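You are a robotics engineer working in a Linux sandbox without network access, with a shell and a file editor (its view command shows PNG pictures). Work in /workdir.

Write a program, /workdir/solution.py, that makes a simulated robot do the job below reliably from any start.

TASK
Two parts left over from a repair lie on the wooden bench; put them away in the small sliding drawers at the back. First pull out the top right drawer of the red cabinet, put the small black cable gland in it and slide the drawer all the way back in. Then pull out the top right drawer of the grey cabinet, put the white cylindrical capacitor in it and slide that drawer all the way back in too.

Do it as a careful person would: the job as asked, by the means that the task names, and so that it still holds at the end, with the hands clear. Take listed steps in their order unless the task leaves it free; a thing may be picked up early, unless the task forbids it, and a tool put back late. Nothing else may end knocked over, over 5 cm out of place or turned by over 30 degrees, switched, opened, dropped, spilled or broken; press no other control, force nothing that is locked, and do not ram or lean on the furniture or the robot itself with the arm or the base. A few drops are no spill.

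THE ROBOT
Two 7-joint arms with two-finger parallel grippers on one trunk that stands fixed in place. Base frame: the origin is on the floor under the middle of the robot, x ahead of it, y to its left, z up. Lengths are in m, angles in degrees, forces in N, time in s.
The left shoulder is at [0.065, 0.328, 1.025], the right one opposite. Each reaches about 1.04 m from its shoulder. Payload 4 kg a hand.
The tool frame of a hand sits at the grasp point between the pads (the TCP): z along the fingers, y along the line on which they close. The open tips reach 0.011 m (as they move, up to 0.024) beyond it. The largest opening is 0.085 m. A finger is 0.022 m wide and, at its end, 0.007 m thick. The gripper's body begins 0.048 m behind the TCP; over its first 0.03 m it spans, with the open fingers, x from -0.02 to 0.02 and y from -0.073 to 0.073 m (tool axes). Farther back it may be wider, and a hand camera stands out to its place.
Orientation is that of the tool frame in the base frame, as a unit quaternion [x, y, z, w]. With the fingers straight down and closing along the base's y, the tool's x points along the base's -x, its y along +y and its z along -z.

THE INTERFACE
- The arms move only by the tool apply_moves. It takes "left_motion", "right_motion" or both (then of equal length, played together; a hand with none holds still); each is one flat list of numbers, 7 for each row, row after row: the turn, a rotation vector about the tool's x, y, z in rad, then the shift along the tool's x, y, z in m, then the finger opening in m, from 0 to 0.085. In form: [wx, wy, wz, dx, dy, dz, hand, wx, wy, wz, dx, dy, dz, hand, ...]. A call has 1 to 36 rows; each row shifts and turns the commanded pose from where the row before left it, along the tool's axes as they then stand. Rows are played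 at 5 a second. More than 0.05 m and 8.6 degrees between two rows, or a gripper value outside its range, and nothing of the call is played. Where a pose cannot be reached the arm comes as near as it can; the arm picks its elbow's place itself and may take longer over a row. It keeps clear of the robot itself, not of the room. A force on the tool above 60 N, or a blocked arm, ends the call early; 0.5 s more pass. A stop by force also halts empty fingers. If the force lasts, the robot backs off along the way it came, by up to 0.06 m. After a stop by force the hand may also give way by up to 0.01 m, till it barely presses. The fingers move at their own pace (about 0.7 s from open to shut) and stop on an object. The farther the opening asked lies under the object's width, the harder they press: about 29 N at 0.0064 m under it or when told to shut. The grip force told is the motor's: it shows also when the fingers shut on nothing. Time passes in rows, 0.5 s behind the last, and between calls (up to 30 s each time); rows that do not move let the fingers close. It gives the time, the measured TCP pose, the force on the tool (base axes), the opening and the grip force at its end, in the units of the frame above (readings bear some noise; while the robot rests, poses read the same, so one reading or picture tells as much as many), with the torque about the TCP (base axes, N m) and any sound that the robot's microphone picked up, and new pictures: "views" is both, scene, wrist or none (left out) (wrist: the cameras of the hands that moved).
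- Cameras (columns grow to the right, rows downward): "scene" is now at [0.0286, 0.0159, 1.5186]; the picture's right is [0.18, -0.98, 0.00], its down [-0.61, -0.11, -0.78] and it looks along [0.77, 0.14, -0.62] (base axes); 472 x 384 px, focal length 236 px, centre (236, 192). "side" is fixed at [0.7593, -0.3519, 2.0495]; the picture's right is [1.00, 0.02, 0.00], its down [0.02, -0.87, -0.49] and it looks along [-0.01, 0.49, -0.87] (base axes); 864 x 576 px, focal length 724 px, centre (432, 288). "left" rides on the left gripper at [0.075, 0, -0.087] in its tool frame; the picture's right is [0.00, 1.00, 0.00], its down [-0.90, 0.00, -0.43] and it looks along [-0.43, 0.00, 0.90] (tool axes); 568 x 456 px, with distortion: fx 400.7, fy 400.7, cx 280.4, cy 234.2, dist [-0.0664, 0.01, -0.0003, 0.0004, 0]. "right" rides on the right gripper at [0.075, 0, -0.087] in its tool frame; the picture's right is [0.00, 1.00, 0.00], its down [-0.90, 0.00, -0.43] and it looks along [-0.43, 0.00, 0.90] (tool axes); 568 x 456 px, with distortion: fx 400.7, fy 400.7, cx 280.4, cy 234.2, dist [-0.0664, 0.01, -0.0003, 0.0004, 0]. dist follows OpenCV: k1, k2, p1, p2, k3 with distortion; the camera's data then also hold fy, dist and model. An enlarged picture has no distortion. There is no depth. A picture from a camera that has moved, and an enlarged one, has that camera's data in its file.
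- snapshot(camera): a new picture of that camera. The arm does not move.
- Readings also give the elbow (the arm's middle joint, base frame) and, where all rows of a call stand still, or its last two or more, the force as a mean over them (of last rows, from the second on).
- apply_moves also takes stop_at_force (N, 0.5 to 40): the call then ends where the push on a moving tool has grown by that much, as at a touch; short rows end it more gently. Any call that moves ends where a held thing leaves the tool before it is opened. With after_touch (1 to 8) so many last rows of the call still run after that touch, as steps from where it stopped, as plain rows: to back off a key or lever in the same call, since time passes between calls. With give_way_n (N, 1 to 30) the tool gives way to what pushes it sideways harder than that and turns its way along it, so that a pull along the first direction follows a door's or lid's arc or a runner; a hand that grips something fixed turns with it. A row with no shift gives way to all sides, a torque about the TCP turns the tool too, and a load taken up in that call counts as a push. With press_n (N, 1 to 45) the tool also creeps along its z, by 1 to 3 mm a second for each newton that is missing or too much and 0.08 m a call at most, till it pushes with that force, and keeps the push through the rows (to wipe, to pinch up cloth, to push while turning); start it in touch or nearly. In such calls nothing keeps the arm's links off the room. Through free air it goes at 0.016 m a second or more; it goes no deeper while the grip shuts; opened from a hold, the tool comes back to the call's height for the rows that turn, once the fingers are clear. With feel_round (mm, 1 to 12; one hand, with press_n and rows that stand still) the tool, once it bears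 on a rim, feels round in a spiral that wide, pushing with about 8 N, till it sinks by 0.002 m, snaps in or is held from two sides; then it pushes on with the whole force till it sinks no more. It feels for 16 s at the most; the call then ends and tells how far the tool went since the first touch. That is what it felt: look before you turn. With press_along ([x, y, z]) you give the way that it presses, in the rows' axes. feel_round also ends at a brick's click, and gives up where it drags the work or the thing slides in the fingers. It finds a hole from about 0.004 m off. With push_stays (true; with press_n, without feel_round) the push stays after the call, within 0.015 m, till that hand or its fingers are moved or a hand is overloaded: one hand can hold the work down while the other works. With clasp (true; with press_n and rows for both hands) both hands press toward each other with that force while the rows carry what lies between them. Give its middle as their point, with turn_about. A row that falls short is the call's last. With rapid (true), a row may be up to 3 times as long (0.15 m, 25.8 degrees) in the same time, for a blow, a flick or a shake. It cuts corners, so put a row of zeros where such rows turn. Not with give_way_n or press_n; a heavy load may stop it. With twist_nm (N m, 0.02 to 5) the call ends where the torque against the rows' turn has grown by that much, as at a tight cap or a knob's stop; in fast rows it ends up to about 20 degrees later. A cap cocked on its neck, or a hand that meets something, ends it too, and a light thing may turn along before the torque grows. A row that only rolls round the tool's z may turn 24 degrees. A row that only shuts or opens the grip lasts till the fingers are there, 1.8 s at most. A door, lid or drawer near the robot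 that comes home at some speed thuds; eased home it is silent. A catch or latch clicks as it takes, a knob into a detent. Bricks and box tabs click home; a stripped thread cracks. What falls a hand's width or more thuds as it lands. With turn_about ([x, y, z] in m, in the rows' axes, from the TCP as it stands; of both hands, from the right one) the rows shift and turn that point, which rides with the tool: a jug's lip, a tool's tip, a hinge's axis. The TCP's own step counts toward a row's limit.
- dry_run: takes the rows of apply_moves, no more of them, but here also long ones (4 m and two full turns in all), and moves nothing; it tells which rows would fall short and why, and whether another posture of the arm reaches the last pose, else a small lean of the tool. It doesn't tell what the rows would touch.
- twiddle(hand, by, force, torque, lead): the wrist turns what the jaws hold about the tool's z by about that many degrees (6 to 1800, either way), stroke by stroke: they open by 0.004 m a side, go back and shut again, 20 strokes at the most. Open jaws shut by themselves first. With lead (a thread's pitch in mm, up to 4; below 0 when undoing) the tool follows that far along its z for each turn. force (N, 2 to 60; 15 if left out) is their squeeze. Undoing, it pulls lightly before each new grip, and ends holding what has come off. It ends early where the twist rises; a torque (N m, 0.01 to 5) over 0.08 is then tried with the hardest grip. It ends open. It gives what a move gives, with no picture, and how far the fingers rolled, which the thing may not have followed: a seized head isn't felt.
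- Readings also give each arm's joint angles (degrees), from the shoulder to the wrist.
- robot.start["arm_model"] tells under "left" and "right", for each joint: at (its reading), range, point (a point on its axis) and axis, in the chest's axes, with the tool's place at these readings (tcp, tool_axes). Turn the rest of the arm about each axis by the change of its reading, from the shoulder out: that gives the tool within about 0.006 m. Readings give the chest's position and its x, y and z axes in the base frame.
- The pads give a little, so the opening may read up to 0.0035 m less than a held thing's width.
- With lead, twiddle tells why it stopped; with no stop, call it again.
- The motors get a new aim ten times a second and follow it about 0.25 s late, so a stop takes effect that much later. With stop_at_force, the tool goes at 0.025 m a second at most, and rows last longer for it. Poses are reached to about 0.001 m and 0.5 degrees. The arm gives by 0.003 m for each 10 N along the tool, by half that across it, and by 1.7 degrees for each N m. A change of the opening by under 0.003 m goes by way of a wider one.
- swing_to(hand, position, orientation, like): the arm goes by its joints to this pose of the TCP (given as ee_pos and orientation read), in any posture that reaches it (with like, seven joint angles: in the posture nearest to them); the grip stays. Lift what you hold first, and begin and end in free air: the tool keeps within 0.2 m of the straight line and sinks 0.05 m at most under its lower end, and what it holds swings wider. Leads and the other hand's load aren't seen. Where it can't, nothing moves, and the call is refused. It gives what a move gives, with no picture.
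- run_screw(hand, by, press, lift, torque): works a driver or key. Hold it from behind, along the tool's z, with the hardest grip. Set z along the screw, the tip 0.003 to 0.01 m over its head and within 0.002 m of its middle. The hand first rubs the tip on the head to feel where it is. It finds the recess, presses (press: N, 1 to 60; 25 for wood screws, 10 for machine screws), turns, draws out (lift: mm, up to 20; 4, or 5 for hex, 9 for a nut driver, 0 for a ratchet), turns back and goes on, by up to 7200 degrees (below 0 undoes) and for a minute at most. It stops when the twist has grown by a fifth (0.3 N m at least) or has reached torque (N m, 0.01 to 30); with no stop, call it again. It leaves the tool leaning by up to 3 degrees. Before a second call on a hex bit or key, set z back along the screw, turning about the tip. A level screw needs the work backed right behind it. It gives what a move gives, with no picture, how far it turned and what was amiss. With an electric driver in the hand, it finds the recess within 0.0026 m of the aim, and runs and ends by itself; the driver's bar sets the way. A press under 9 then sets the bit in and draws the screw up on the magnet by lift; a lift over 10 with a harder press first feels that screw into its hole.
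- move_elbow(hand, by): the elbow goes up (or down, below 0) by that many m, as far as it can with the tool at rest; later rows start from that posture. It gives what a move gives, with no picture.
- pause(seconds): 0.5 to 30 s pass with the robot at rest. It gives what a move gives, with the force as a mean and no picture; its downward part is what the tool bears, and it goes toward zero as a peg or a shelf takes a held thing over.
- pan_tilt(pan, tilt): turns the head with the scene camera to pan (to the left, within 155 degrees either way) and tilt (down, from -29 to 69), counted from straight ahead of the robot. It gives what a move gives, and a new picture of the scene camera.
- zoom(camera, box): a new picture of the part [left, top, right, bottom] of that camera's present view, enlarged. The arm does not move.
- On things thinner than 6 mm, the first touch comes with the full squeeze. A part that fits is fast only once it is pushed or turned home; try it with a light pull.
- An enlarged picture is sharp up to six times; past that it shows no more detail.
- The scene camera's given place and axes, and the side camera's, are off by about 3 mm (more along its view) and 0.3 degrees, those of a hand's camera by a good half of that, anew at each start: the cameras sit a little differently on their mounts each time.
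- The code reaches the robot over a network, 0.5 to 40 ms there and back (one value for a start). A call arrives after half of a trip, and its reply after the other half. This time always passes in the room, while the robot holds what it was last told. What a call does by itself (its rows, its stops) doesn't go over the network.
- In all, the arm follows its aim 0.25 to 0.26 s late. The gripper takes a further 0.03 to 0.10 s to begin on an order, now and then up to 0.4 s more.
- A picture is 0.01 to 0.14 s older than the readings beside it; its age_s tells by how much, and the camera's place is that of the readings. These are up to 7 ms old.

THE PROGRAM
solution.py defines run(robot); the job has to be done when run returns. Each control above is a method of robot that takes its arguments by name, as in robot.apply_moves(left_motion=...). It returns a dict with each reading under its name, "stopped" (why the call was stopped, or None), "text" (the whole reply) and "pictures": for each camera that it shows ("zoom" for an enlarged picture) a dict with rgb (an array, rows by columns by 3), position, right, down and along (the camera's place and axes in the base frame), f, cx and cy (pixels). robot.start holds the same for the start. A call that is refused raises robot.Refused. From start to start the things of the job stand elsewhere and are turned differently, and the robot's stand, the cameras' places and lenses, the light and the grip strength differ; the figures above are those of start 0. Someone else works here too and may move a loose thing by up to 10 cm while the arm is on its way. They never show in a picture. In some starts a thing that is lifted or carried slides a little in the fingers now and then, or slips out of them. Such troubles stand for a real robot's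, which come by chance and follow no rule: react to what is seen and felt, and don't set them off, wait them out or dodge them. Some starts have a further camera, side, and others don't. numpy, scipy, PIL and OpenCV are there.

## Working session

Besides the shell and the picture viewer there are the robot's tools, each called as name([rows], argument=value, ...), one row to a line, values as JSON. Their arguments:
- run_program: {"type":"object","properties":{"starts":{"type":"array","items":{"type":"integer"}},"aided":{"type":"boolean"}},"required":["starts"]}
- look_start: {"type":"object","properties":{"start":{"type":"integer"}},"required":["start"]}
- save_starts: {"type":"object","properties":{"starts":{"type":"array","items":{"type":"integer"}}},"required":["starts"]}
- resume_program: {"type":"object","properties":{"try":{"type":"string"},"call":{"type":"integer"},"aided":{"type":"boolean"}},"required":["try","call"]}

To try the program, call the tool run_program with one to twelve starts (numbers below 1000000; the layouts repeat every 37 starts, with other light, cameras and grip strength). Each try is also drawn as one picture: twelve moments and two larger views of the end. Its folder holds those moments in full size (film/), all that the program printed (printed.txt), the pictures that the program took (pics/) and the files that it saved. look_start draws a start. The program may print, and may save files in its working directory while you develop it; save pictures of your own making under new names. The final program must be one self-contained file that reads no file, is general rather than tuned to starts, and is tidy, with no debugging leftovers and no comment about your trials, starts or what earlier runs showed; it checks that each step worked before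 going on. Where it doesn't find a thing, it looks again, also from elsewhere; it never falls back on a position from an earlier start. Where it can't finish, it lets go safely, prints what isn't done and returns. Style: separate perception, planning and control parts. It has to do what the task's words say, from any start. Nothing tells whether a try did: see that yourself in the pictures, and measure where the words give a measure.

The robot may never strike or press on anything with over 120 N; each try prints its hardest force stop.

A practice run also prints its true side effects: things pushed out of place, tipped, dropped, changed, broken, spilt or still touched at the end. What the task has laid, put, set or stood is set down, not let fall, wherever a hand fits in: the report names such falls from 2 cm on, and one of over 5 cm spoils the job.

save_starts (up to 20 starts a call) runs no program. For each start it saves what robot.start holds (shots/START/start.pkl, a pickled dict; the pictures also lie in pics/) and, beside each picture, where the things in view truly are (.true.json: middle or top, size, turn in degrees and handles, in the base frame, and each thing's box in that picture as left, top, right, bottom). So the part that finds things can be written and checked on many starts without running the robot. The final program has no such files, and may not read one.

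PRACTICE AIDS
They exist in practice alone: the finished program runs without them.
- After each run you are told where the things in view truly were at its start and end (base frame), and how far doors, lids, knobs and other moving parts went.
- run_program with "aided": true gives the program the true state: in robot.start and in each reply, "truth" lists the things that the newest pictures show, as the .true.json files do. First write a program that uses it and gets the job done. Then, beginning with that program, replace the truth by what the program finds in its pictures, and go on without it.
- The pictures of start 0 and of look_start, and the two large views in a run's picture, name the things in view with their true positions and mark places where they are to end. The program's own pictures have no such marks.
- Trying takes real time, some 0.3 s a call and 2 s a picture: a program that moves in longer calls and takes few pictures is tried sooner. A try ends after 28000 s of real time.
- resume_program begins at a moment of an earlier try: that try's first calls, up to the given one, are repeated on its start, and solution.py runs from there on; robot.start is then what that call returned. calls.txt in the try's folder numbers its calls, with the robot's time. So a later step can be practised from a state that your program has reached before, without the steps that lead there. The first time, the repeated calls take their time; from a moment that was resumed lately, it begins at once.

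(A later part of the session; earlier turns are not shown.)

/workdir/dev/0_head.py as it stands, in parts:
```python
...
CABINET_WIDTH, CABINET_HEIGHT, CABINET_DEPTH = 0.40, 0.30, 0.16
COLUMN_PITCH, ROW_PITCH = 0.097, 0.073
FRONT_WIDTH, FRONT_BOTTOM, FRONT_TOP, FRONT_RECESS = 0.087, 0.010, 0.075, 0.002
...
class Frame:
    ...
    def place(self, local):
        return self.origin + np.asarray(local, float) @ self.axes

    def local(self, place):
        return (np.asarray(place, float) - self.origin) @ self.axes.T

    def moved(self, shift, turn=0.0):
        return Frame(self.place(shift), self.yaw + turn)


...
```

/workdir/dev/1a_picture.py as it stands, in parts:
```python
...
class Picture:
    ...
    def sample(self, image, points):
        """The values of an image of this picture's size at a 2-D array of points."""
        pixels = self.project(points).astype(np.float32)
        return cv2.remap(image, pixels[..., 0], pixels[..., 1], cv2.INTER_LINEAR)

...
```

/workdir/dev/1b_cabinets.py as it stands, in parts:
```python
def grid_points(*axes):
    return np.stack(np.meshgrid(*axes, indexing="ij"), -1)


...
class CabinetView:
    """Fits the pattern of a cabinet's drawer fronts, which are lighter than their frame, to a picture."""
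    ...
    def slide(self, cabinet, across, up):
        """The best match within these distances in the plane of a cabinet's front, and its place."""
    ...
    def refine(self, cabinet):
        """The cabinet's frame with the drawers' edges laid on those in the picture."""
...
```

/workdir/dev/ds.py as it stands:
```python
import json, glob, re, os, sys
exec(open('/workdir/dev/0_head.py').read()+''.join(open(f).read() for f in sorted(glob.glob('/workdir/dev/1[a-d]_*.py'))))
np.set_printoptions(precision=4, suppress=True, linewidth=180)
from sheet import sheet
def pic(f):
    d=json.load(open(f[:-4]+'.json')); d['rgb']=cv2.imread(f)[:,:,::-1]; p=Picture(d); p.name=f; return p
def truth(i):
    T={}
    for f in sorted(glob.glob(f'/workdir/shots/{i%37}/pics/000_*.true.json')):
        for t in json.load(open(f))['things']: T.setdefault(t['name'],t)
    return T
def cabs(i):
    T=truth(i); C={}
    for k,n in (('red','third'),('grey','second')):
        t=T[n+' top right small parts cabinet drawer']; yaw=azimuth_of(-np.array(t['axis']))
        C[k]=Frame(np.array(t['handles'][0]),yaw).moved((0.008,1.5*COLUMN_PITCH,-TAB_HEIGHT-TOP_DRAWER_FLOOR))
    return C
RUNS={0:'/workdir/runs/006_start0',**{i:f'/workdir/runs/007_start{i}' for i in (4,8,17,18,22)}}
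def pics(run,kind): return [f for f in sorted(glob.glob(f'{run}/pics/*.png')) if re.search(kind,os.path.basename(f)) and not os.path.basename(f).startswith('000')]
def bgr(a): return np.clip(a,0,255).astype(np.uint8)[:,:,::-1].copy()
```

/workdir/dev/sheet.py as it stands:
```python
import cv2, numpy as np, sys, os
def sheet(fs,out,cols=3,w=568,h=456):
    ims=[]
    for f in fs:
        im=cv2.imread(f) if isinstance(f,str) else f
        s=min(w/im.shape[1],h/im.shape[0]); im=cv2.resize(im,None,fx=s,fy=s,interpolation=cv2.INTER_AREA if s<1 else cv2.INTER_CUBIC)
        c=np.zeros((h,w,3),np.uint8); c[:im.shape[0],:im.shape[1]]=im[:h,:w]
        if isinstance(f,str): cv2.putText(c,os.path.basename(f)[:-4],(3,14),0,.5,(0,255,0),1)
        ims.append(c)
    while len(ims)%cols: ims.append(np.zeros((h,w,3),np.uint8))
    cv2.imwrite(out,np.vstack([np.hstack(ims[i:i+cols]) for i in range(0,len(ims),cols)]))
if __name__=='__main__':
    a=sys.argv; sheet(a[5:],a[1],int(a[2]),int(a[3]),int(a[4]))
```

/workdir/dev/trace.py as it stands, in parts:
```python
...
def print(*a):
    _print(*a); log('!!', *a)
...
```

View /tmp/a.png

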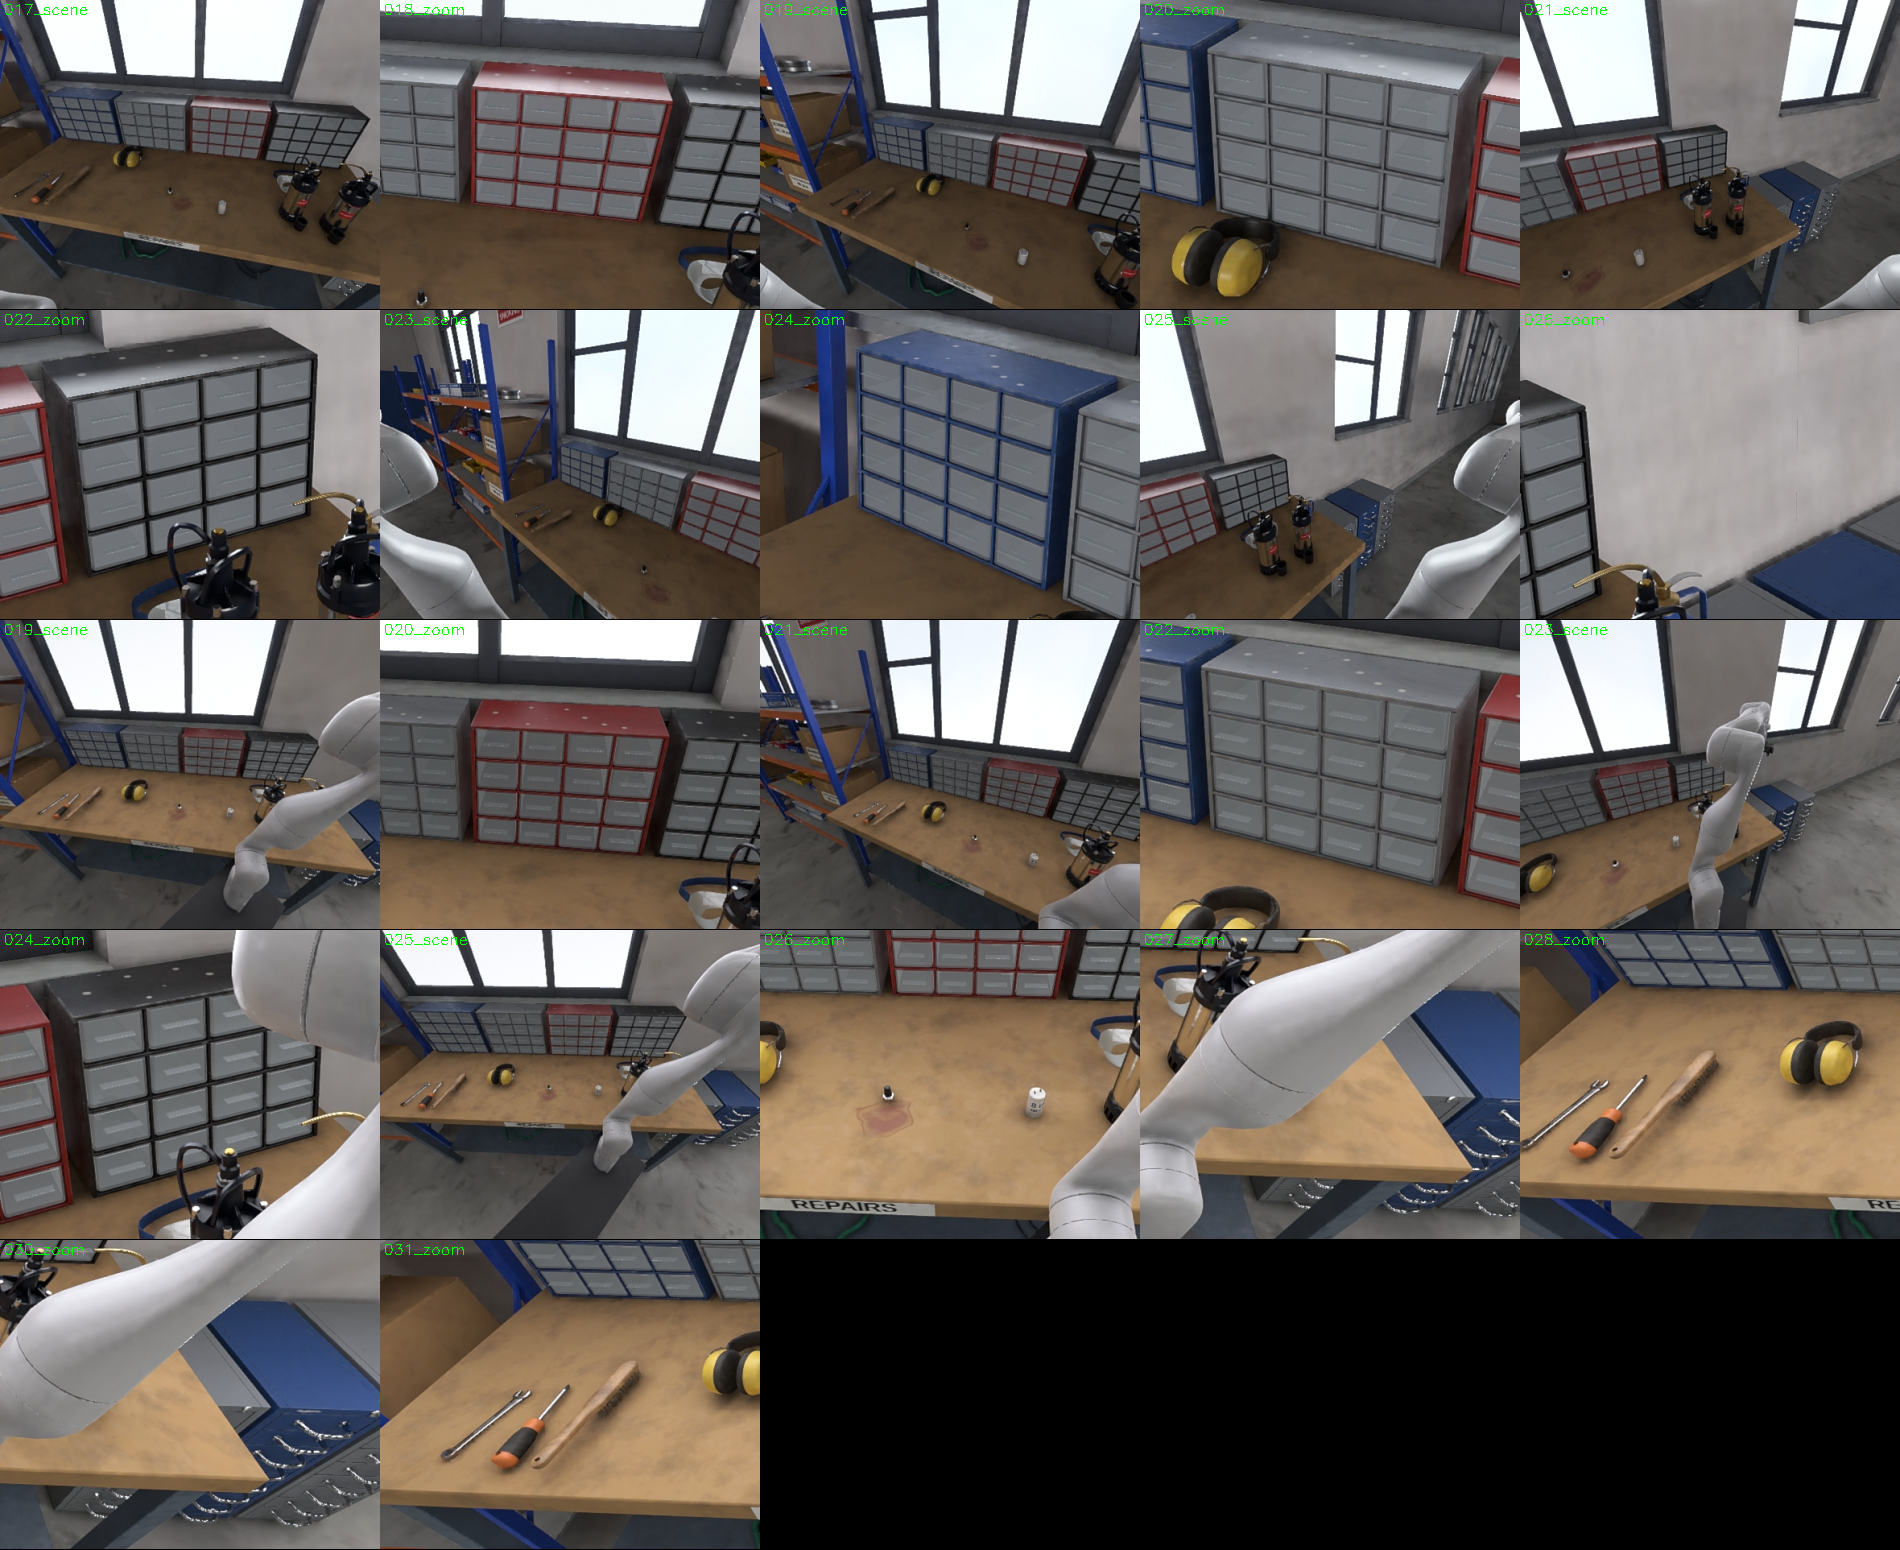

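```bash
cd /workdir/dev; cat > t9.py <<'EOF'
from ds import *
from multiprocessing import Pool
def one(r):
    i=int(r.split('start')[1]); C=cabs(i); z=pics(r,'zoom'); out=[]
    red=C['red']
    for k,f in zip((0,1,-1,2,-2),z[:5]):
        if i in (6,) and k in (2,-2) or i==20 and k==-2: continue
        v=CabinetView(pic(f)); m,c=v.slide(red.moved((0,k*.45,0)),.12,.02)
        if m<.25: out.append('%d: %.2f'%(k,m)); continue
        c=v.refine(c); P=v.picture
        mid=(FRONT_BOTTOM+FRONT_TOP)/2
        zs=(mid+ROW_PITCH*np.arange(4)[:,None]+np.linspace(-.02,.02,5)).ravel()
        S=lambda x,y,z: P.sample(P.rgb,c.place(grid_points(x,y,z).reshape(1,-1,3)))[0]
        fr=np.median(S([0],COLUMN_PITCH*np.arange(-1.5,2),zs),0)
        bars=np.percentile(S([0],COLUMN_PITCH*np.arange(-1,2),zs),30,axis=0)/fr
        top=np.percentile(S(np.linspace(.02,.14,7),np.linspace(-.17,.17,12),[CABINET_HEIGHT]),25,axis=0)/fr
        e=red.moved((0,k*.43,0)).local(c.origin)*1000
        out.append('%d: %.2f b%.2f t%.2f%s'%(k,m,bars.min(),top.min(),(' e%s'%e.round()) if k in(0,1) else ''))
    return '%2d '%i+' | '.join(out)
if __name__=='__main__':
    print('\n'.join(Pool(os.cpu_count()).map(one,sorted(glob.glob('../data/008_*')))))
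EOF
nproc; time python3 t9.py
```

```text
2
 0 0: 0.76 b0.30 t0.53 e[ 3. -0. -3.] | 1: 0.46 b0.83 t0.85 e[ 1. -1. -1.] | -1: 0.74 b0.18 t0.42 | 2: 0.68 b0.37 t0.64 | -2: 0.24
 1 0: 0.66 b0.22 t0.51 e[-5.  0. -3.] | 1: 0.50 b0.61 t0.98 e[-15. -11.   6.] | -1: 0.70 b0.17 t0.38 | 2: 0.71 b0.31 t0.73 | -2: 0.25 b0.99 t1.00
14 0: 0.71 b0.17 t0.54 e[ 6. -6.  0.] | 1: 0.41 b0.80 t0.90 e[10. -5. -2.] | -1: 0.74 b0.18 t0.42 | 2: 0.66 b0.33 t0.68 | -2: 0.26 b0.99 t1.05
15 0: 0.72 b0.21 t0.49 e[ 4. -4. -5.] | 1: 0.52 b0.77 t0.86 e[ 8. -4. -5.] | -1: 0.72 b0.20 t0.41 | 2: 0.38 b0.99 t1.03 | -2: 0.25 b0.97 t1.03
17 0: 0.72 b0.23 t0.50 e[13. -3. -6.] | 1: 0.47 b0.59 t0.96 e[-3. -8.  8.] | -1: 0.70 b0.18 t0.38 | 2: 0.69 b0.34 t0.72 | -2: 0.26 b0.99 t1.05
18 0: 0.70 b0.19 t0.42 e[13. -2. -1.] | 1: 0.41 b0.83 t0.74 e[9. 1. 2.] | -1: 0.71 b0.20 t0.40 | 2: 0.33 b0.87 t1.02 | -2: 0.25
20 0: 0.76 b0.19 t0.48 e[-1. -1. -0.] | 1: 0.51 b0.74 t0.81 e[ 4. -2. -3.] | -1: 0.71 b0.14 t0.41 | 2: 0.33 b0.90 t1.04
22 0: 0.74 b0.22 t0.43 e[-1.  5.  5.] | 1: 0.50 b0.79 t0.87 e[-1.  2.  4.] | -1: 0.74 b0.17 t0.39 | 2: 0.70 b0.33 t0.61 | -2: 0.25
26 0: 0.66 b0.19 t0.51 e[13.  3. -3.] | 1: 0.43 b0.51 t1.02 e[-4. -2. 10.] | -1: 0.70 b0.17 t0.38 | 2: 0.73 b0.26 t0.74 | -2: 0.25 b0.96 t1.04
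 4 0: 0.72 b0.24 t0.51 e[10.  1.  4.] | 1: 0.50 b0.75 t0.80 e[9. 1. 6.] | -1: 0.54 b0.17 t0.46 | 2: 0.68 b0.34 t0.61 | -2: 0.09
 6 0: 0.69 b0.22 t0.58 e[22.  7. -6.] | 1: 0.47 b0.58 t0.99 e[-3.  3.  8.] | -1: 0.54 b0.18 t0.42
 8 0: 0.75 b0.25 t0.52 e[20.  6. -8.] | 1: 0.49 b0.73 t0.92 e[-3.  3.  5.] | -1: 0.62 b0.17 t0.45 | 2: 0.73 b0.34 t0.70 | -2: 0.07
real	0m10.984s
user	0m20.081s
sys	0m0.207s
```

```bash
cd /workdir; ls; ls dev; wc -l dev/*.py; cat dev/build.sh; cat dev/0_head.py dev/1a_picture.py
```

```text
__pycache__
data
dev
pics
runs
shots
solution.py
start0
tab.py
0_head.py
1a_picture.py
1b_cabinets.py
1c_bench.py
1d_eyes.py
2_plan.py
3_control.py
aided.py
build.sh
cam.py
ds.py
e1.py
e2.py
lib0.py
sheet.py
survey_only.py
t1.py
t2.py
t3.py
t4.py
t5.py
t6.py
t7.py
t8.py
t9.py
tplan.py
trace.py
  157 dev/0_head.py
   66 dev/1a_picture.py
   98 dev/1b_cabinets.py
  151 dev/1c_bench.py
   67 dev/1d_eyes.py
  432 dev/2_plan.py
  497 dev/3_control.py
   36 dev/aided.py
   20 dev/cam.py
   20 dev/ds.py
   15 dev/e1.py
   30 dev/e2.py
   47 dev/lib0.py
   13 dev/sheet.py
    9 dev/survey_only.py
   14 dev/t1.py
   10 dev/t2.py
   20 dev/t3.py
   14 dev/t4.py
   16 dev/t5.py
    9 dev/t6.py
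    8 dev/t7.py
   11 dev/t8.py
   21 dev/t9.py
   44 dev/tplan.py
   56 dev/trace.py
 1881 total
#!/bin/bash
cd /workdir/dev; cat 0_head.py 1a_picture.py 1b_cabinets.py 1c_bench.py 1d_eyes.py 2_plan.py 3_control.py "$@" > ../solution.py; python3 -m py_compile ../solution.py && python3 -m pyflakes ../solution.py 2>/dev/null; wc -l ../solution.py
"""Puts a cable gland and a capacitor away in the top right drawers of two small-parts cabinets.

Lengths are in metres, angles in degrees, forces in newtons; places are in the robot's base frame.
The file has four parts: the things' shapes, perception, planning and control.
"""
from contextlib import suppress
from dataclasses import dataclass, replace
from itertools import cycle, product

import cv2
import numpy as np
from scipy import ndimage
from scipy.optimize import minimize
from scipy.spatial.transform import Rotation

# ======================================================================================
# Shapes of the things and of the hand
# ======================================================================================

UP = np.array([0.0, 0.0, 1.0])
SIDES = ("left", "right")

# A cabinet holds 4 x 4 drawers. Heights count from the bench, depths from the cabinet's front.
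CABINET_WIDTH, CABINET_HEIGHT, CABINET_DEPTH = 0.40, 0.30, 0.16
COLUMN_PITCH, ROW_PITCH = 0.097, 0.073
FRONT_WIDTH, FRONT_BOTTOM, FRONT_TOP, FRONT_RECESS = 0.087, 0.010, 0.075, 0.002
FRONT_SHADOW = 0.006        # where the dark line under a front begins, seen from above
TOP_DRAWER_FLOOR = 0.231
# A drawer. Heights count from its floor.
DRAWER_TRAVEL, DRAWER_WIDTH, DRAWER_RIM = 0.125, 0.083, 0.060
TAB_HEIGHT, TAB_WIDTH, TAB_LENGTH = 0.032, 0.056, 0.020

FINGER_HALF_WIDTH = 0.011
FULL_OPENING = 0.085
# Balls that cover the wrist and the half-open hand: x, y, z in the tool frame, and radius.
HAND_BALLS = np.array(
    [[0, 0, z, 0.050] for z in (-0.26, -0.21, -0.16)]
    + [[0, 0, -0.105, 0.042], [0.085, 0, -0.095, 0.026], [-0.040, 0, -0.095, 0.028]]
    + [[x, s * y, z, r] for s in (-1, 1) for x, y, z, r in (
        (0.060, 0.025, -0.150, 0.028), (0, 0.052, -0.072, 0.026),
        (0, 0.048, -0.032, 0.024), (0, 0.038, 0.005, 0.014))])


class Trouble(Exception):
    """A step did not work out."""


def heading(azimuth):
    a = np.radians(azimuth)
    return np.array([np.cos(a), np.sin(a), 0.0])


def azimuth_of(vector):
    return float(np.degrees(np.arctan2(vector[1], vector[0])))


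def unit(vectors):
    return vectors / np.maximum(np.linalg.norm(vectors, axis=-1, keepdims=True), 1e-9)


def tool_axes(azimuth, tilt):
    """The tool's axes with the fingers tilted from straight down toward azimuth, camera ahead."""
    ahead, t = heading(azimuth), np.radians(tilt)
    x, z = ahead * np.cos(t) + UP * np.sin(t), ahead * np.sin(t) - UP * np.cos(t)
    return np.column_stack([x, np.cross(z, x), z])


def tip_reach(opening):
    """How far the finger tips stand beyond the TCP at this opening."""
    return float(np.sqrt(0.0575 ** 2 - (opening / 2 - 0.0055) ** 2) - 0.033)


@dataclass(frozen=True)
class Frame:
    """An upright frame on a cabinet's front: x into the cabinet, y to the left, z up."""
    origin: np.ndarray
    yaw: float

    @property
    def axes(self):
        return np.array([heading(self.yaw), heading(self.yaw + 90), UP])

    def place(self, local):
        return self.origin + np.asarray(local, float) @ self.axes

    def local(self, place):
        return (np.asarray(place, float) - self.origin) @ self.axes.T

    def moved(self, shift, turn=0.0):
        return Frame(self.place(shift), self.yaw + turn)


@dataclass(frozen=True)
class Part:
    """A round part. Distances count along its axis from its foot."""
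    name: str
    dark: bool              # the tone of its last piece
    pieces: tuple           # each from a (distance, radius) to another
    middle: float           # its centre of mass
    dip: float              # how its axis slopes down when it lies
    hold_standing: float    # where the pads take it when it stands
    holds_lying: tuple      # and where they may take it when it lies
    widths: tuple           # least and greatest opening at which it is properly held
    must_lie: bool          # too tall to stand in a drawer

    @property
    def radius(self):
        return self.pieces[0][0][1]

    @property
    def length(self):
        return self.pieces[-1][1][0]

    def standing_at(self, spot):
        return Sighting(self, np.array(spot), UP)

    def lying_at(self, spot, azimuth):
        dip = np.radians(self.dip)
        axis = heading(azimuth) * np.cos(dip) - UP * np.sin(dip)
        height = self.pieces[-1][1][1] + (self.length - self.middle) * np.sin(dip)
        return Sighting(self, spot + height * UP - self.middle * axis, axis)


GLAND = Part("cable gland", dark=True, pieces=(((0, 0.0113), (0.009, 0.0113)), ((0.009, 0.0073), (0.034, 0.0053))),
             middle=0.013, dip=12, hold_standing=0.025, holds_lying=(0.006,), widths=(0.008, 0.026), must_lie=False)
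CAPACITOR = Part("capacitor", dark=False, pieces=(((0, 0.0148), (0.054, 0.0148)),),
                 middle=0.027, dip=0, hold_standing=0.041, holds_lying=(0.014, 0.027, 0.040),
                 widths=(0.024, 0.034), must_lie=True)


@dataclass(frozen=True)
class Sighting:
    """Where a part is: the middle of its foot, and the direction of its axis from there."""
    part: Part
    foot: np.ndarray
    axis: np.ndarray
    match: float = 1.0

    @property
    def standing(self):
        return self.axis[2] > 0.7

    @property
    def centre(self):
        return self.along(self.part.middle)

    def along(self, distance):
        return self.foot + self.axis * distance

    def outline(self):
        """Points on the rims of the part's pieces, one piece after the other."""
        first = unit(np.cross(self.axis, [0.6, 0.5, 0.62]))
        turn = np.linspace(0, 2 * np.pi, 20, endpoint=False)[:, None]
        ring = np.cos(turn) * first + np.sin(turn) * np.cross(self.axis, first)
        return np.vstack([self.along(d) + r * ring for piece in self.part.pieces for d, r in piece])


# ======================================================================================
# Perception
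# ======================================================================================

# The grid on which the bench is mapped, in the frame of the red cabinet.
BENCH_CELL = 0.0125
BENCH_X = np.arange(-0.75, 0.001, BENCH_CELL)
BENCH_Y = np.arange(-1.2, 1.201, BENCH_CELL)
TALLEST_THING = 0.30
# How well an outline has to match a picture to count: of a pale part, and of a dark one.
LEAST_MATCH = (0.62, 0.48)


class Picture:
    """A picture with its camera. Pixel places count from the middle of the first pixel."""

    def __init__(self, data):
        self.rgb = np.asarray(data["rgb"], np.float32)
        self.height, self.width = self.rgb.shape[:2]
        self.position = np.array(data["position"], float)
        self.axes = np.array([data["right"], data["down"], data["along"]], float)
        self.focal = np.array([data["f"], data.get("fy", data["f"])], float)
        self.centre = np.array([data["cx"], data["cy"]], float) - 0.5
        self.distortion = np.array(data.get("dist", np.zeros(5)), float)

    def project(self, points):
        seen = (np.asarray(points, float) - self.position) @ self.axes.T
        x, y = np.moveaxis(np.clip(seen[..., :2] / np.maximum(seen[..., 2:], 1e-3), -2, 2), -1, 0)
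        k1, k2, p1, p2, k3 = self.distortion
        r2 = x * x + y * y
        gain = 1 + r2 * (k1 + r2 * (k2 + r2 * k3))
        bent = (x * gain + 2 * p1 * x * y + p2 * (r2 + 2 * x * x),
                y * gain + 2 * p2 * x * y + p1 * (r2 + 2 * y * y))
        return np.stack(bent, -1) * self.focal + self.centre

    def ray(self, pixel):
        flat = (np.asarray(pixel, float) - self.centre) / self.focal
        straight = cv2.undistortPoints(flat.reshape(1, 1, 2), np.eye(3), self.distortion)[0, 0]
        return unit(np.append(straight, 1) @ self.axes)

    def at_height(self, pixel, height):
        ray = self.ray(pixel)
        return self.position + ray * (height - self.position[2]) / min(ray[2], -0.05)

    def scale(self, point):
        """Pixels for each metre at this point."""
        return self.focal[0] / max((point - self.position) @ self.axes[2], 0.02)

    def shows(self, points, border=1):
        pixels = self.project(points)
        return np.all((pixels >= border) & (pixels < np.subtract([self.width, self.height], border + 1)), -1)

    def sample(self, image, points):
        """The values of an image of this picture's size at a 2-D array of points."""
        pixels = self.project(points).astype(np.float32)
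        return cv2.remap(image, pixels[..., 0], pixels[..., 1], cv2.INTER_LINEAR)

    def box_around(self, pixels, least_width=0):
        """A box of the picture's shape, inside it, that covers these pixels as far as it can."""
        pixels = np.reshape(pixels, (-1, 2))
        size = np.array([self.width, self.height], float)
        box = size * min(max(*(np.ptp(pixels, axis=0) / size), least_width / self.width), 1)
        corner = np.clip((pixels.min(0) + pixels.max(0) - box) / 2, 0, size - box)
        return [int(v) for v in (*corner, *(corner + box))]
```

```bash
cd /workdir; cat dev/1b_cabinets.py dev/1c_bench.py
```

```text
def grid_points(*axes):
    return np.stack(np.meshgrid(*axes, indexing="ij"), -1)


def best_fit(score, spans, guesses=0):
    """The change with the highest score, and that score.

    The search sets out from no change and from the best of so many guesses within the spans.
    """
    starts = np.random.default_rng(0).uniform(-1, 1, (guesses, len(spans)))
    starts = [np.zeros(len(spans)), *sorted(starts, key=lambda x: -score(x * spans))[:4]]
    simplex = np.vstack([np.zeros(len(spans)), 0.2 * np.eye(len(spans))])
    fits = [minimize(lambda x: -score(x * spans), start, method="Nelder-Mead",
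                     options={"initial_simplex": start + simplex, "xatol": 0.01, "fatol": 1e-3})
            for start in starts]
    best = min(fits, key=lambda fit: fit.fun)
    return best.x * spans, -best.fun


def red_patches(picture):
    """The middles of the largest red patches, in pixels."""
    red, green, blue = np.moveaxis(picture.rgb + 5, -1, 0)
    mask = (red > 1.5 * green) & (red > 1.4 * blue) & (green - blue < 0.2 * (red - blue))
    mask = cv2.morphologyEx(mask.astype(np.uint8), cv2.MORPH_CLOSE, np.ones((9, 9)))
    boxes = sorted(cv2.connectedComponentsWithStats(mask)[2][1:], key=lambda box: -box[4])
    return [box[:2] + box[2:4] / 2 for box in boxes[:3] if box[4] > 200]


class CabinetView:
    """Fits the pattern of a cabinet's drawer fronts, which are lighter than their frame, to a picture."""

    CELL = 0.004

    def __init__(self, picture):
        self.picture = picture
        light = np.log(picture.rgb[..., 1] + 10)
        self.detail = np.clip(cv2.GaussianBlur(light, (0, 0), 1.0) - cv2.GaussianBlur(light, (0, 0), 6), -0.2, 0.2)
        self.light = cv2.GaussianBlur(light, (0, 0), 0.8)
        _, y, z = np.moveaxis(self.front(0, 0), -1, 0)
        fronts = ((np.abs(y % COLUMN_PITCH - COLUMN_PITCH / 2) < FRONT_WIDTH / 2) & (np.abs(y) < 2 * COLUMN_PITCH)
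                  & ((z - FRONT_BOTTOM) % ROW_PITCH < FRONT_TOP - FRONT_BOTTOM) & (z > FRONT_BOTTOM))
        self.pattern = cv2.GaussianBlur(fronts.astype(np.float32), (0, 0), 0.7)

    def front(self, wider, taller):
        """A grid of points on a cabinet's front, and so many cells beyond it."""
        y = self.CELL * np.arange(-wider, round(CABINET_WIDTH / self.CELL) + wider + 1) - CABINET_WIDTH / 2
        z = self.CELL * np.arange(-taller, round(CABINET_HEIGHT / self.CELL) + taller + 1)
        return grid_points([FRONT_RECESS], y, z)[0]

    def slide(self, cabinet, across, up):
        """The best match within these distances in the plane of a cabinet's front, and its place."""
        margins = np.round(np.array([across, up]) / self.CELL).astype(int)
        points = cabinet.place(self.front(*margins))
        flat = self.picture.sample(self.detail, points)
        match = cv2.matchTemplate(flat, self.pattern, cv2.TM_CCOEFF_NORMED)
        shift = (np.unravel_index(match.argmax(), match.shape) - margins) * self.CELL
        return float(match.max()), cabinet.moved((0, *shift))

    def search(self, ray):
        """The best match for a cabinet somewhere along a ray from the camera, and its place."""
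        middles = self.picture.position + np.outer(np.geomspace(0.6, 1.6, 26), ray)
        guesses = [Frame(middle - CABINET_HEIGHT / 2 * UP, azimuth_of(ray) + turn)
                   for middle in middles for turn in range(-42, 43, 6)]
        return max((self.slide(guess, 0.11, 0.18) for guess in guesses), key=lambda found: found[0])

    def refine(self, cabinet):
        """The cabinet's frame with the drawers' edges laid on those in the picture."""
        along = np.linspace(0.15, 0.85, 6)
        sides = [(s * FRONT_WIDTH / 2, FRONT_BOTTOM + t * (FRONT_TOP - FRONT_BOTTOM), s, 0)
                 for s in (-1, 1) for t in along]
        bottoms = [((t - 0.5) * FRONT_WIDTH, FRONT_SHADOW, 0, -1) for t in along]
        edges = np.array([(FRONT_RECESS, y + column * COLUMN_PITCH, z + row * ROW_PITCH, 0, out_y, out_z)
                          for y, z, out_y, out_z in sides + bottoms
                          for column in (-1.5, -0.5, 0.5, 1.5) for row in range(4)])
        edges = edges[self.picture.shows(cabinet.place(edges[:, :3]), 12)]
        if len(edges) < 80:
            raise Trouble("too little of the cabinet is in view")
        sight = unit(cabinet.place(edges[:, :3].mean(0)) - self.picture.position)
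        ways = np.array([cabinet.axes[1], UP, sight])

        def shifted(change):
            return Frame(cabinet.origin + change[:3] @ ways, cabinet.yaw + change[3])

        def contrast(change):
            inside, gap = self.picture.sample(self.light, shifted(change).place(pairs))
            return np.tanh((inside - gap) / 0.2).mean()

        pairs = np.array([edges[:, :3] + outward * edges[:, 3:] for outward in (-0.003, 0.0012)])
        return shifted(best_fit(contrast, np.array([0.008, 0.010, 0.02, 1.5]), 600)[0])

    def frame_shade(self, cabinet):
        """The colour of the cabinet's frame as a share of that of its drawers' fronts."""
        y, middle = COLUMN_PITCH * np.arange(-1.9, 1.95, 0.1), (FRONT_BOTTOM + FRONT_TOP) / 2
        bars, fronts = (self.picture.sample(self.picture.rgb, cabinet.place(grid_points([0], y, z)[0]))
                        for z in (middle + ROW_PITCH * np.arange(0.5, 3), middle + ROW_PITCH * np.arange(4)))
        return np.median(bars, (0, 1)) / (np.median(fronts, (0, 1)) + 1)


def ramp(values, low, high):
    return np.clip((values - low) / (high - low), 0, 1)


def smooth(image, sigma):
    """A wide Gaussian blur, made on a smaller copy."""
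    shrink = min(4 / sigma, 1)
    small = cv2.resize(image, None, fx=shrink, fy=shrink, interpolation=cv2.INTER_AREA)
    return cv2.resize(cv2.GaussianBlur(small, (0, 0), sigma * shrink), image.shape[1::-1])


def silhouettes(pixels, count, shape):
    """A mask for each of count convex pieces, whose points come one piece after the other."""
    masks = np.zeros((count, *shape), np.uint8)
    for mask, piece in zip(masks, np.split(pixels, count)):
        hull = cv2.convexHull(np.round(16 * piece).astype(np.int32))
        cv2.fillConvexPoly(mask, hull, 255, cv2.LINE_AA, shift=4)
    return masks / np.float32(255)


def overlap(first, second):
    return float(np.minimum(first, second).sum() / (np.maximum(first, second).sum() + 1e-6))


def best_of(sightings):
    """The best of these sightings, or None. Where the outline leaves it open, a part is taken to stand."""
    return max(filter(None, sightings), key=lambda seen: seen.match + 0.08 * seen.standing, default=None)


class BenchView:
    """A picture of the bench, in which things show by how they differ from the wood round them."""

    def __init__(self, picture, row):
        self.picture, self.row, self.level = picture, row, row.origin[2]
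        self.scale = picture.scale(picture.at_height(picture.centre, self.level))
        logs = np.log(cv2.GaussianBlur(picture.rgb, (0, 0), 0.7) + 6)
        light, warmth = logs[..., 0], logs[..., 0] - logs[..., 2]
        woody = (warmth > 0.25) & (logs[..., 1] > logs[..., 2])
        if woody.mean() < 0.02:
            woody[:] = True
        woody &= (warmth > 0.6 * np.median(warmth[woody])) & (light > np.median(light[woody]) - 0.6)
        weight = woody.astype(np.float32) + 1e-4
        wood_light, wood_warmth = (
            (smooth(weight * layer, 0.03 * self.scale) + 0.01 * np.average(layer, weights=weight))
            / (smooth(weight, 0.03 * self.scale) + 0.01) for layer in (light, warmth))
        self.dark = ramp(wood_light - light, 0.45, 0.95)
        colourless = ramp(1 - warmth / np.maximum(wood_warmth, 0.2), 0.2, 0.55)
        self.pale = colourless * ramp(light - wood_light, -0.6, -0.3)
        self.other = np.max([self.dark, colourless, ramp(warmth - wood_warmth, 0.35, 0.55)], 0)

    def tone(self, part):
        return self.dark if part.dark else self.pale

    def spots(self, part):
        """The places on the bench of the patches that are most like the part in size and tone."""
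        radius = part.pieces[-1][0][1] * self.scale
        response = smooth(self.tone(part), 0.6 * radius) - 1.5 * smooth(self.other, 3 * radius)
        peaks = np.argwhere((response == ndimage.maximum_filter(response, int(4 * radius) + 1)) & (response > 0.05))
        peaks = sorted(peaks, key=lambda peak: -response[tuple(peak)])
        spots = [self.picture.at_height(peak[::-1], self.level + part.middle) - part.middle * UP for peak in peaks]
        return [spot for spot in spots if BENCH_X[0] < self.row.local(spot)[0] < 0][:3]

    def fit(self, part, spot):
        """The part standing and the part lying, each laid on the picture near this spot."""
        middle = spot + part.middle * UP
        half = int(self.picture.scale(middle) * (0.5 * part.length + 0.014))
        centre = np.round(self.picture.project(middle))
        other, tone = (cv2.getRectSubPix(layer, (2 * half + 1,) * 2, tuple(centre))
                       for layer in (self.other, self.tone(part)))
        near = np.hypot(*np.ogrid[-half:half + 1, -half:half + 1]) <= half

        def match(seen):
            masks = silhouettes(self.picture.project(seen.outline()) - centre + half, len(part.pieces), other.shape)
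            likeness = (overlap(other * near, masks.max(0)) + overlap(tone * near, masks[-1])) / 2
            return likeness * (1 - 0.7 * np.average(other, weights=near * (1 - masks.max(0)) + 1e-6))

        def standing(change):
            return part.standing_at(spot + [*change, 0])

        def lying(change):
            return part.lying_at(spot + [*change[:2], 0], change[2])

        fits = []
        for pose, spans, guesses in ((standing, [0.012, 0.012], 20), (lying, [0.012, 0.012, 180], 120)):
            change, score = best_fit(lambda change: match(pose(change)), np.array(spans), guesses)
            fits.append(replace(pose(change), match=score))
        return fits

    def find(self, part):
        """The best sighting of the part, or None."""
        fits = [seen for spot in self.spots(part) for seen in self.fit(part, spot)]
        fits = [seen for seen in fits if self.picture.shows(seen.outline()).all()]
        return best_of(seen for seen in fits if seen.match > LEAST_MATCH[part.dark])

    def covered_by(self, balls):
        """The mask of the pixels that these balls hide."""
        mask = np.zeros(self.other.shape, bool)
        sphere = unit(grid_points(*[(-1, -0.4, 0.4, 1)] * 3).reshape(-1, 3))
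        for centre, radius in balls:
            if (centre - self.picture.position) @ self.picture.axes[2] > 0.05:
                mask |= silhouettes(self.picture.project(centre + (radius + 0.015) * sphere), 1, mask.shape)[0] > 0
        return mask

    def large_things(self, within):
        """The mask of the things that are larger than the parts. Stains and glare have no dark in them."""
        size = int(0.06 * self.scale) | 1
        things = cv2.morphologyEx(((self.other > 0.6) & within).astype(np.uint8), cv2.MORPH_CLOSE,
                                  cv2.getStructuringElement(cv2.MORPH_ELLIPSE, (size, size)))
        labels, count = ndimage.label(things)
        solid = ndimage.sum(self.dark, labels, np.arange(count + 1)) > (0.03 * self.scale) ** 2
        return (things > 0) & solid[labels]

    def columns(self, mask, cells):
        """How high a column on each cell stays within a mask. It may have gaps, as bare metal mirrors the wood."""
        tops = np.zeros(cells.shape[:2])
        for height in np.arange(0.005, TALLEST_THING, BENCH_CELL):
            filled = self.picture.sample(np.float32(mask), cells + height * UP) > 0.5
            tops[filled & (height < np.where(tops > 0, tops + 0.15, 0.03))] = height + BENCH_CELL
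        return tops

    def heights(self, arm_balls):
        """The least and the greatest height that things may have on each cell of the bench.

        The two differ where a cell is out of view or behind an arm.
        """
        picture, arms = self.picture, self.covered_by(arm_balls)
        cells = self.row.place(grid_points(BENCH_X, BENCH_Y, [0])[:, :, 0])
        wood, visible = (picture.sample(np.float32(mask & ~arms), cells) > 0.5 for mask in (self.other < 0.5, True))
        on_bench = BENCH_X > BENCH_X[np.argmax(wood.sum(1) > 0.4 * visible.sum(1) + 5)] + 0.03
        near_view = cells[on_bench][picture.shows(cells[on_bench], -100)]
        if len(near_view) < 100:
            raise Trouble("the bench is not in view")
        top = silhouettes(picture.project(near_view), 1, arms.shape)[0] > 0.5
        things = self.large_things(top & ~arms)
        least, greatest = (self.columns(mask, cells) for mask in (things, things | arms & top))
        greatest[~picture.shows(cells, 2) & on_bench[:, None]] = TALLEST_THING
        return least, greatest


def new_patch_in_drawer(before, after, drawer):
    """The area of the largest patch in an open drawer that differs between two like pictures."""
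    inside = drawer.place(grid_points((-DRAWER_TRAVEL, 0.02), (-DRAWER_WIDTH / 2, DRAWER_WIDTH / 2), (0, 0.04)))
    region = silhouettes(after.project(inside.reshape(-1, 3)), 1, after.rgb.shape[:2])[0] > 0.5
    old, new = (np.log(cv2.GaussianBlur(picture.rgb, (0, 0), 2) + 10) for picture in (before, after))
    change = np.abs(new - old - np.median((new - old)[region], 0)).max(-1)
    middle = drawer.place((-DRAWER_TRAVEL / 2, 0, 0.015))
    size = int(0.006 * after.scale(middle))
    labels, count = ndimage.label(ndimage.binary_opening((change > 0.10) & region, np.ones((size, size))))
    return np.bincount(labels[labels > 0], minlength=1).max() / after.scale(middle) ** 2
```

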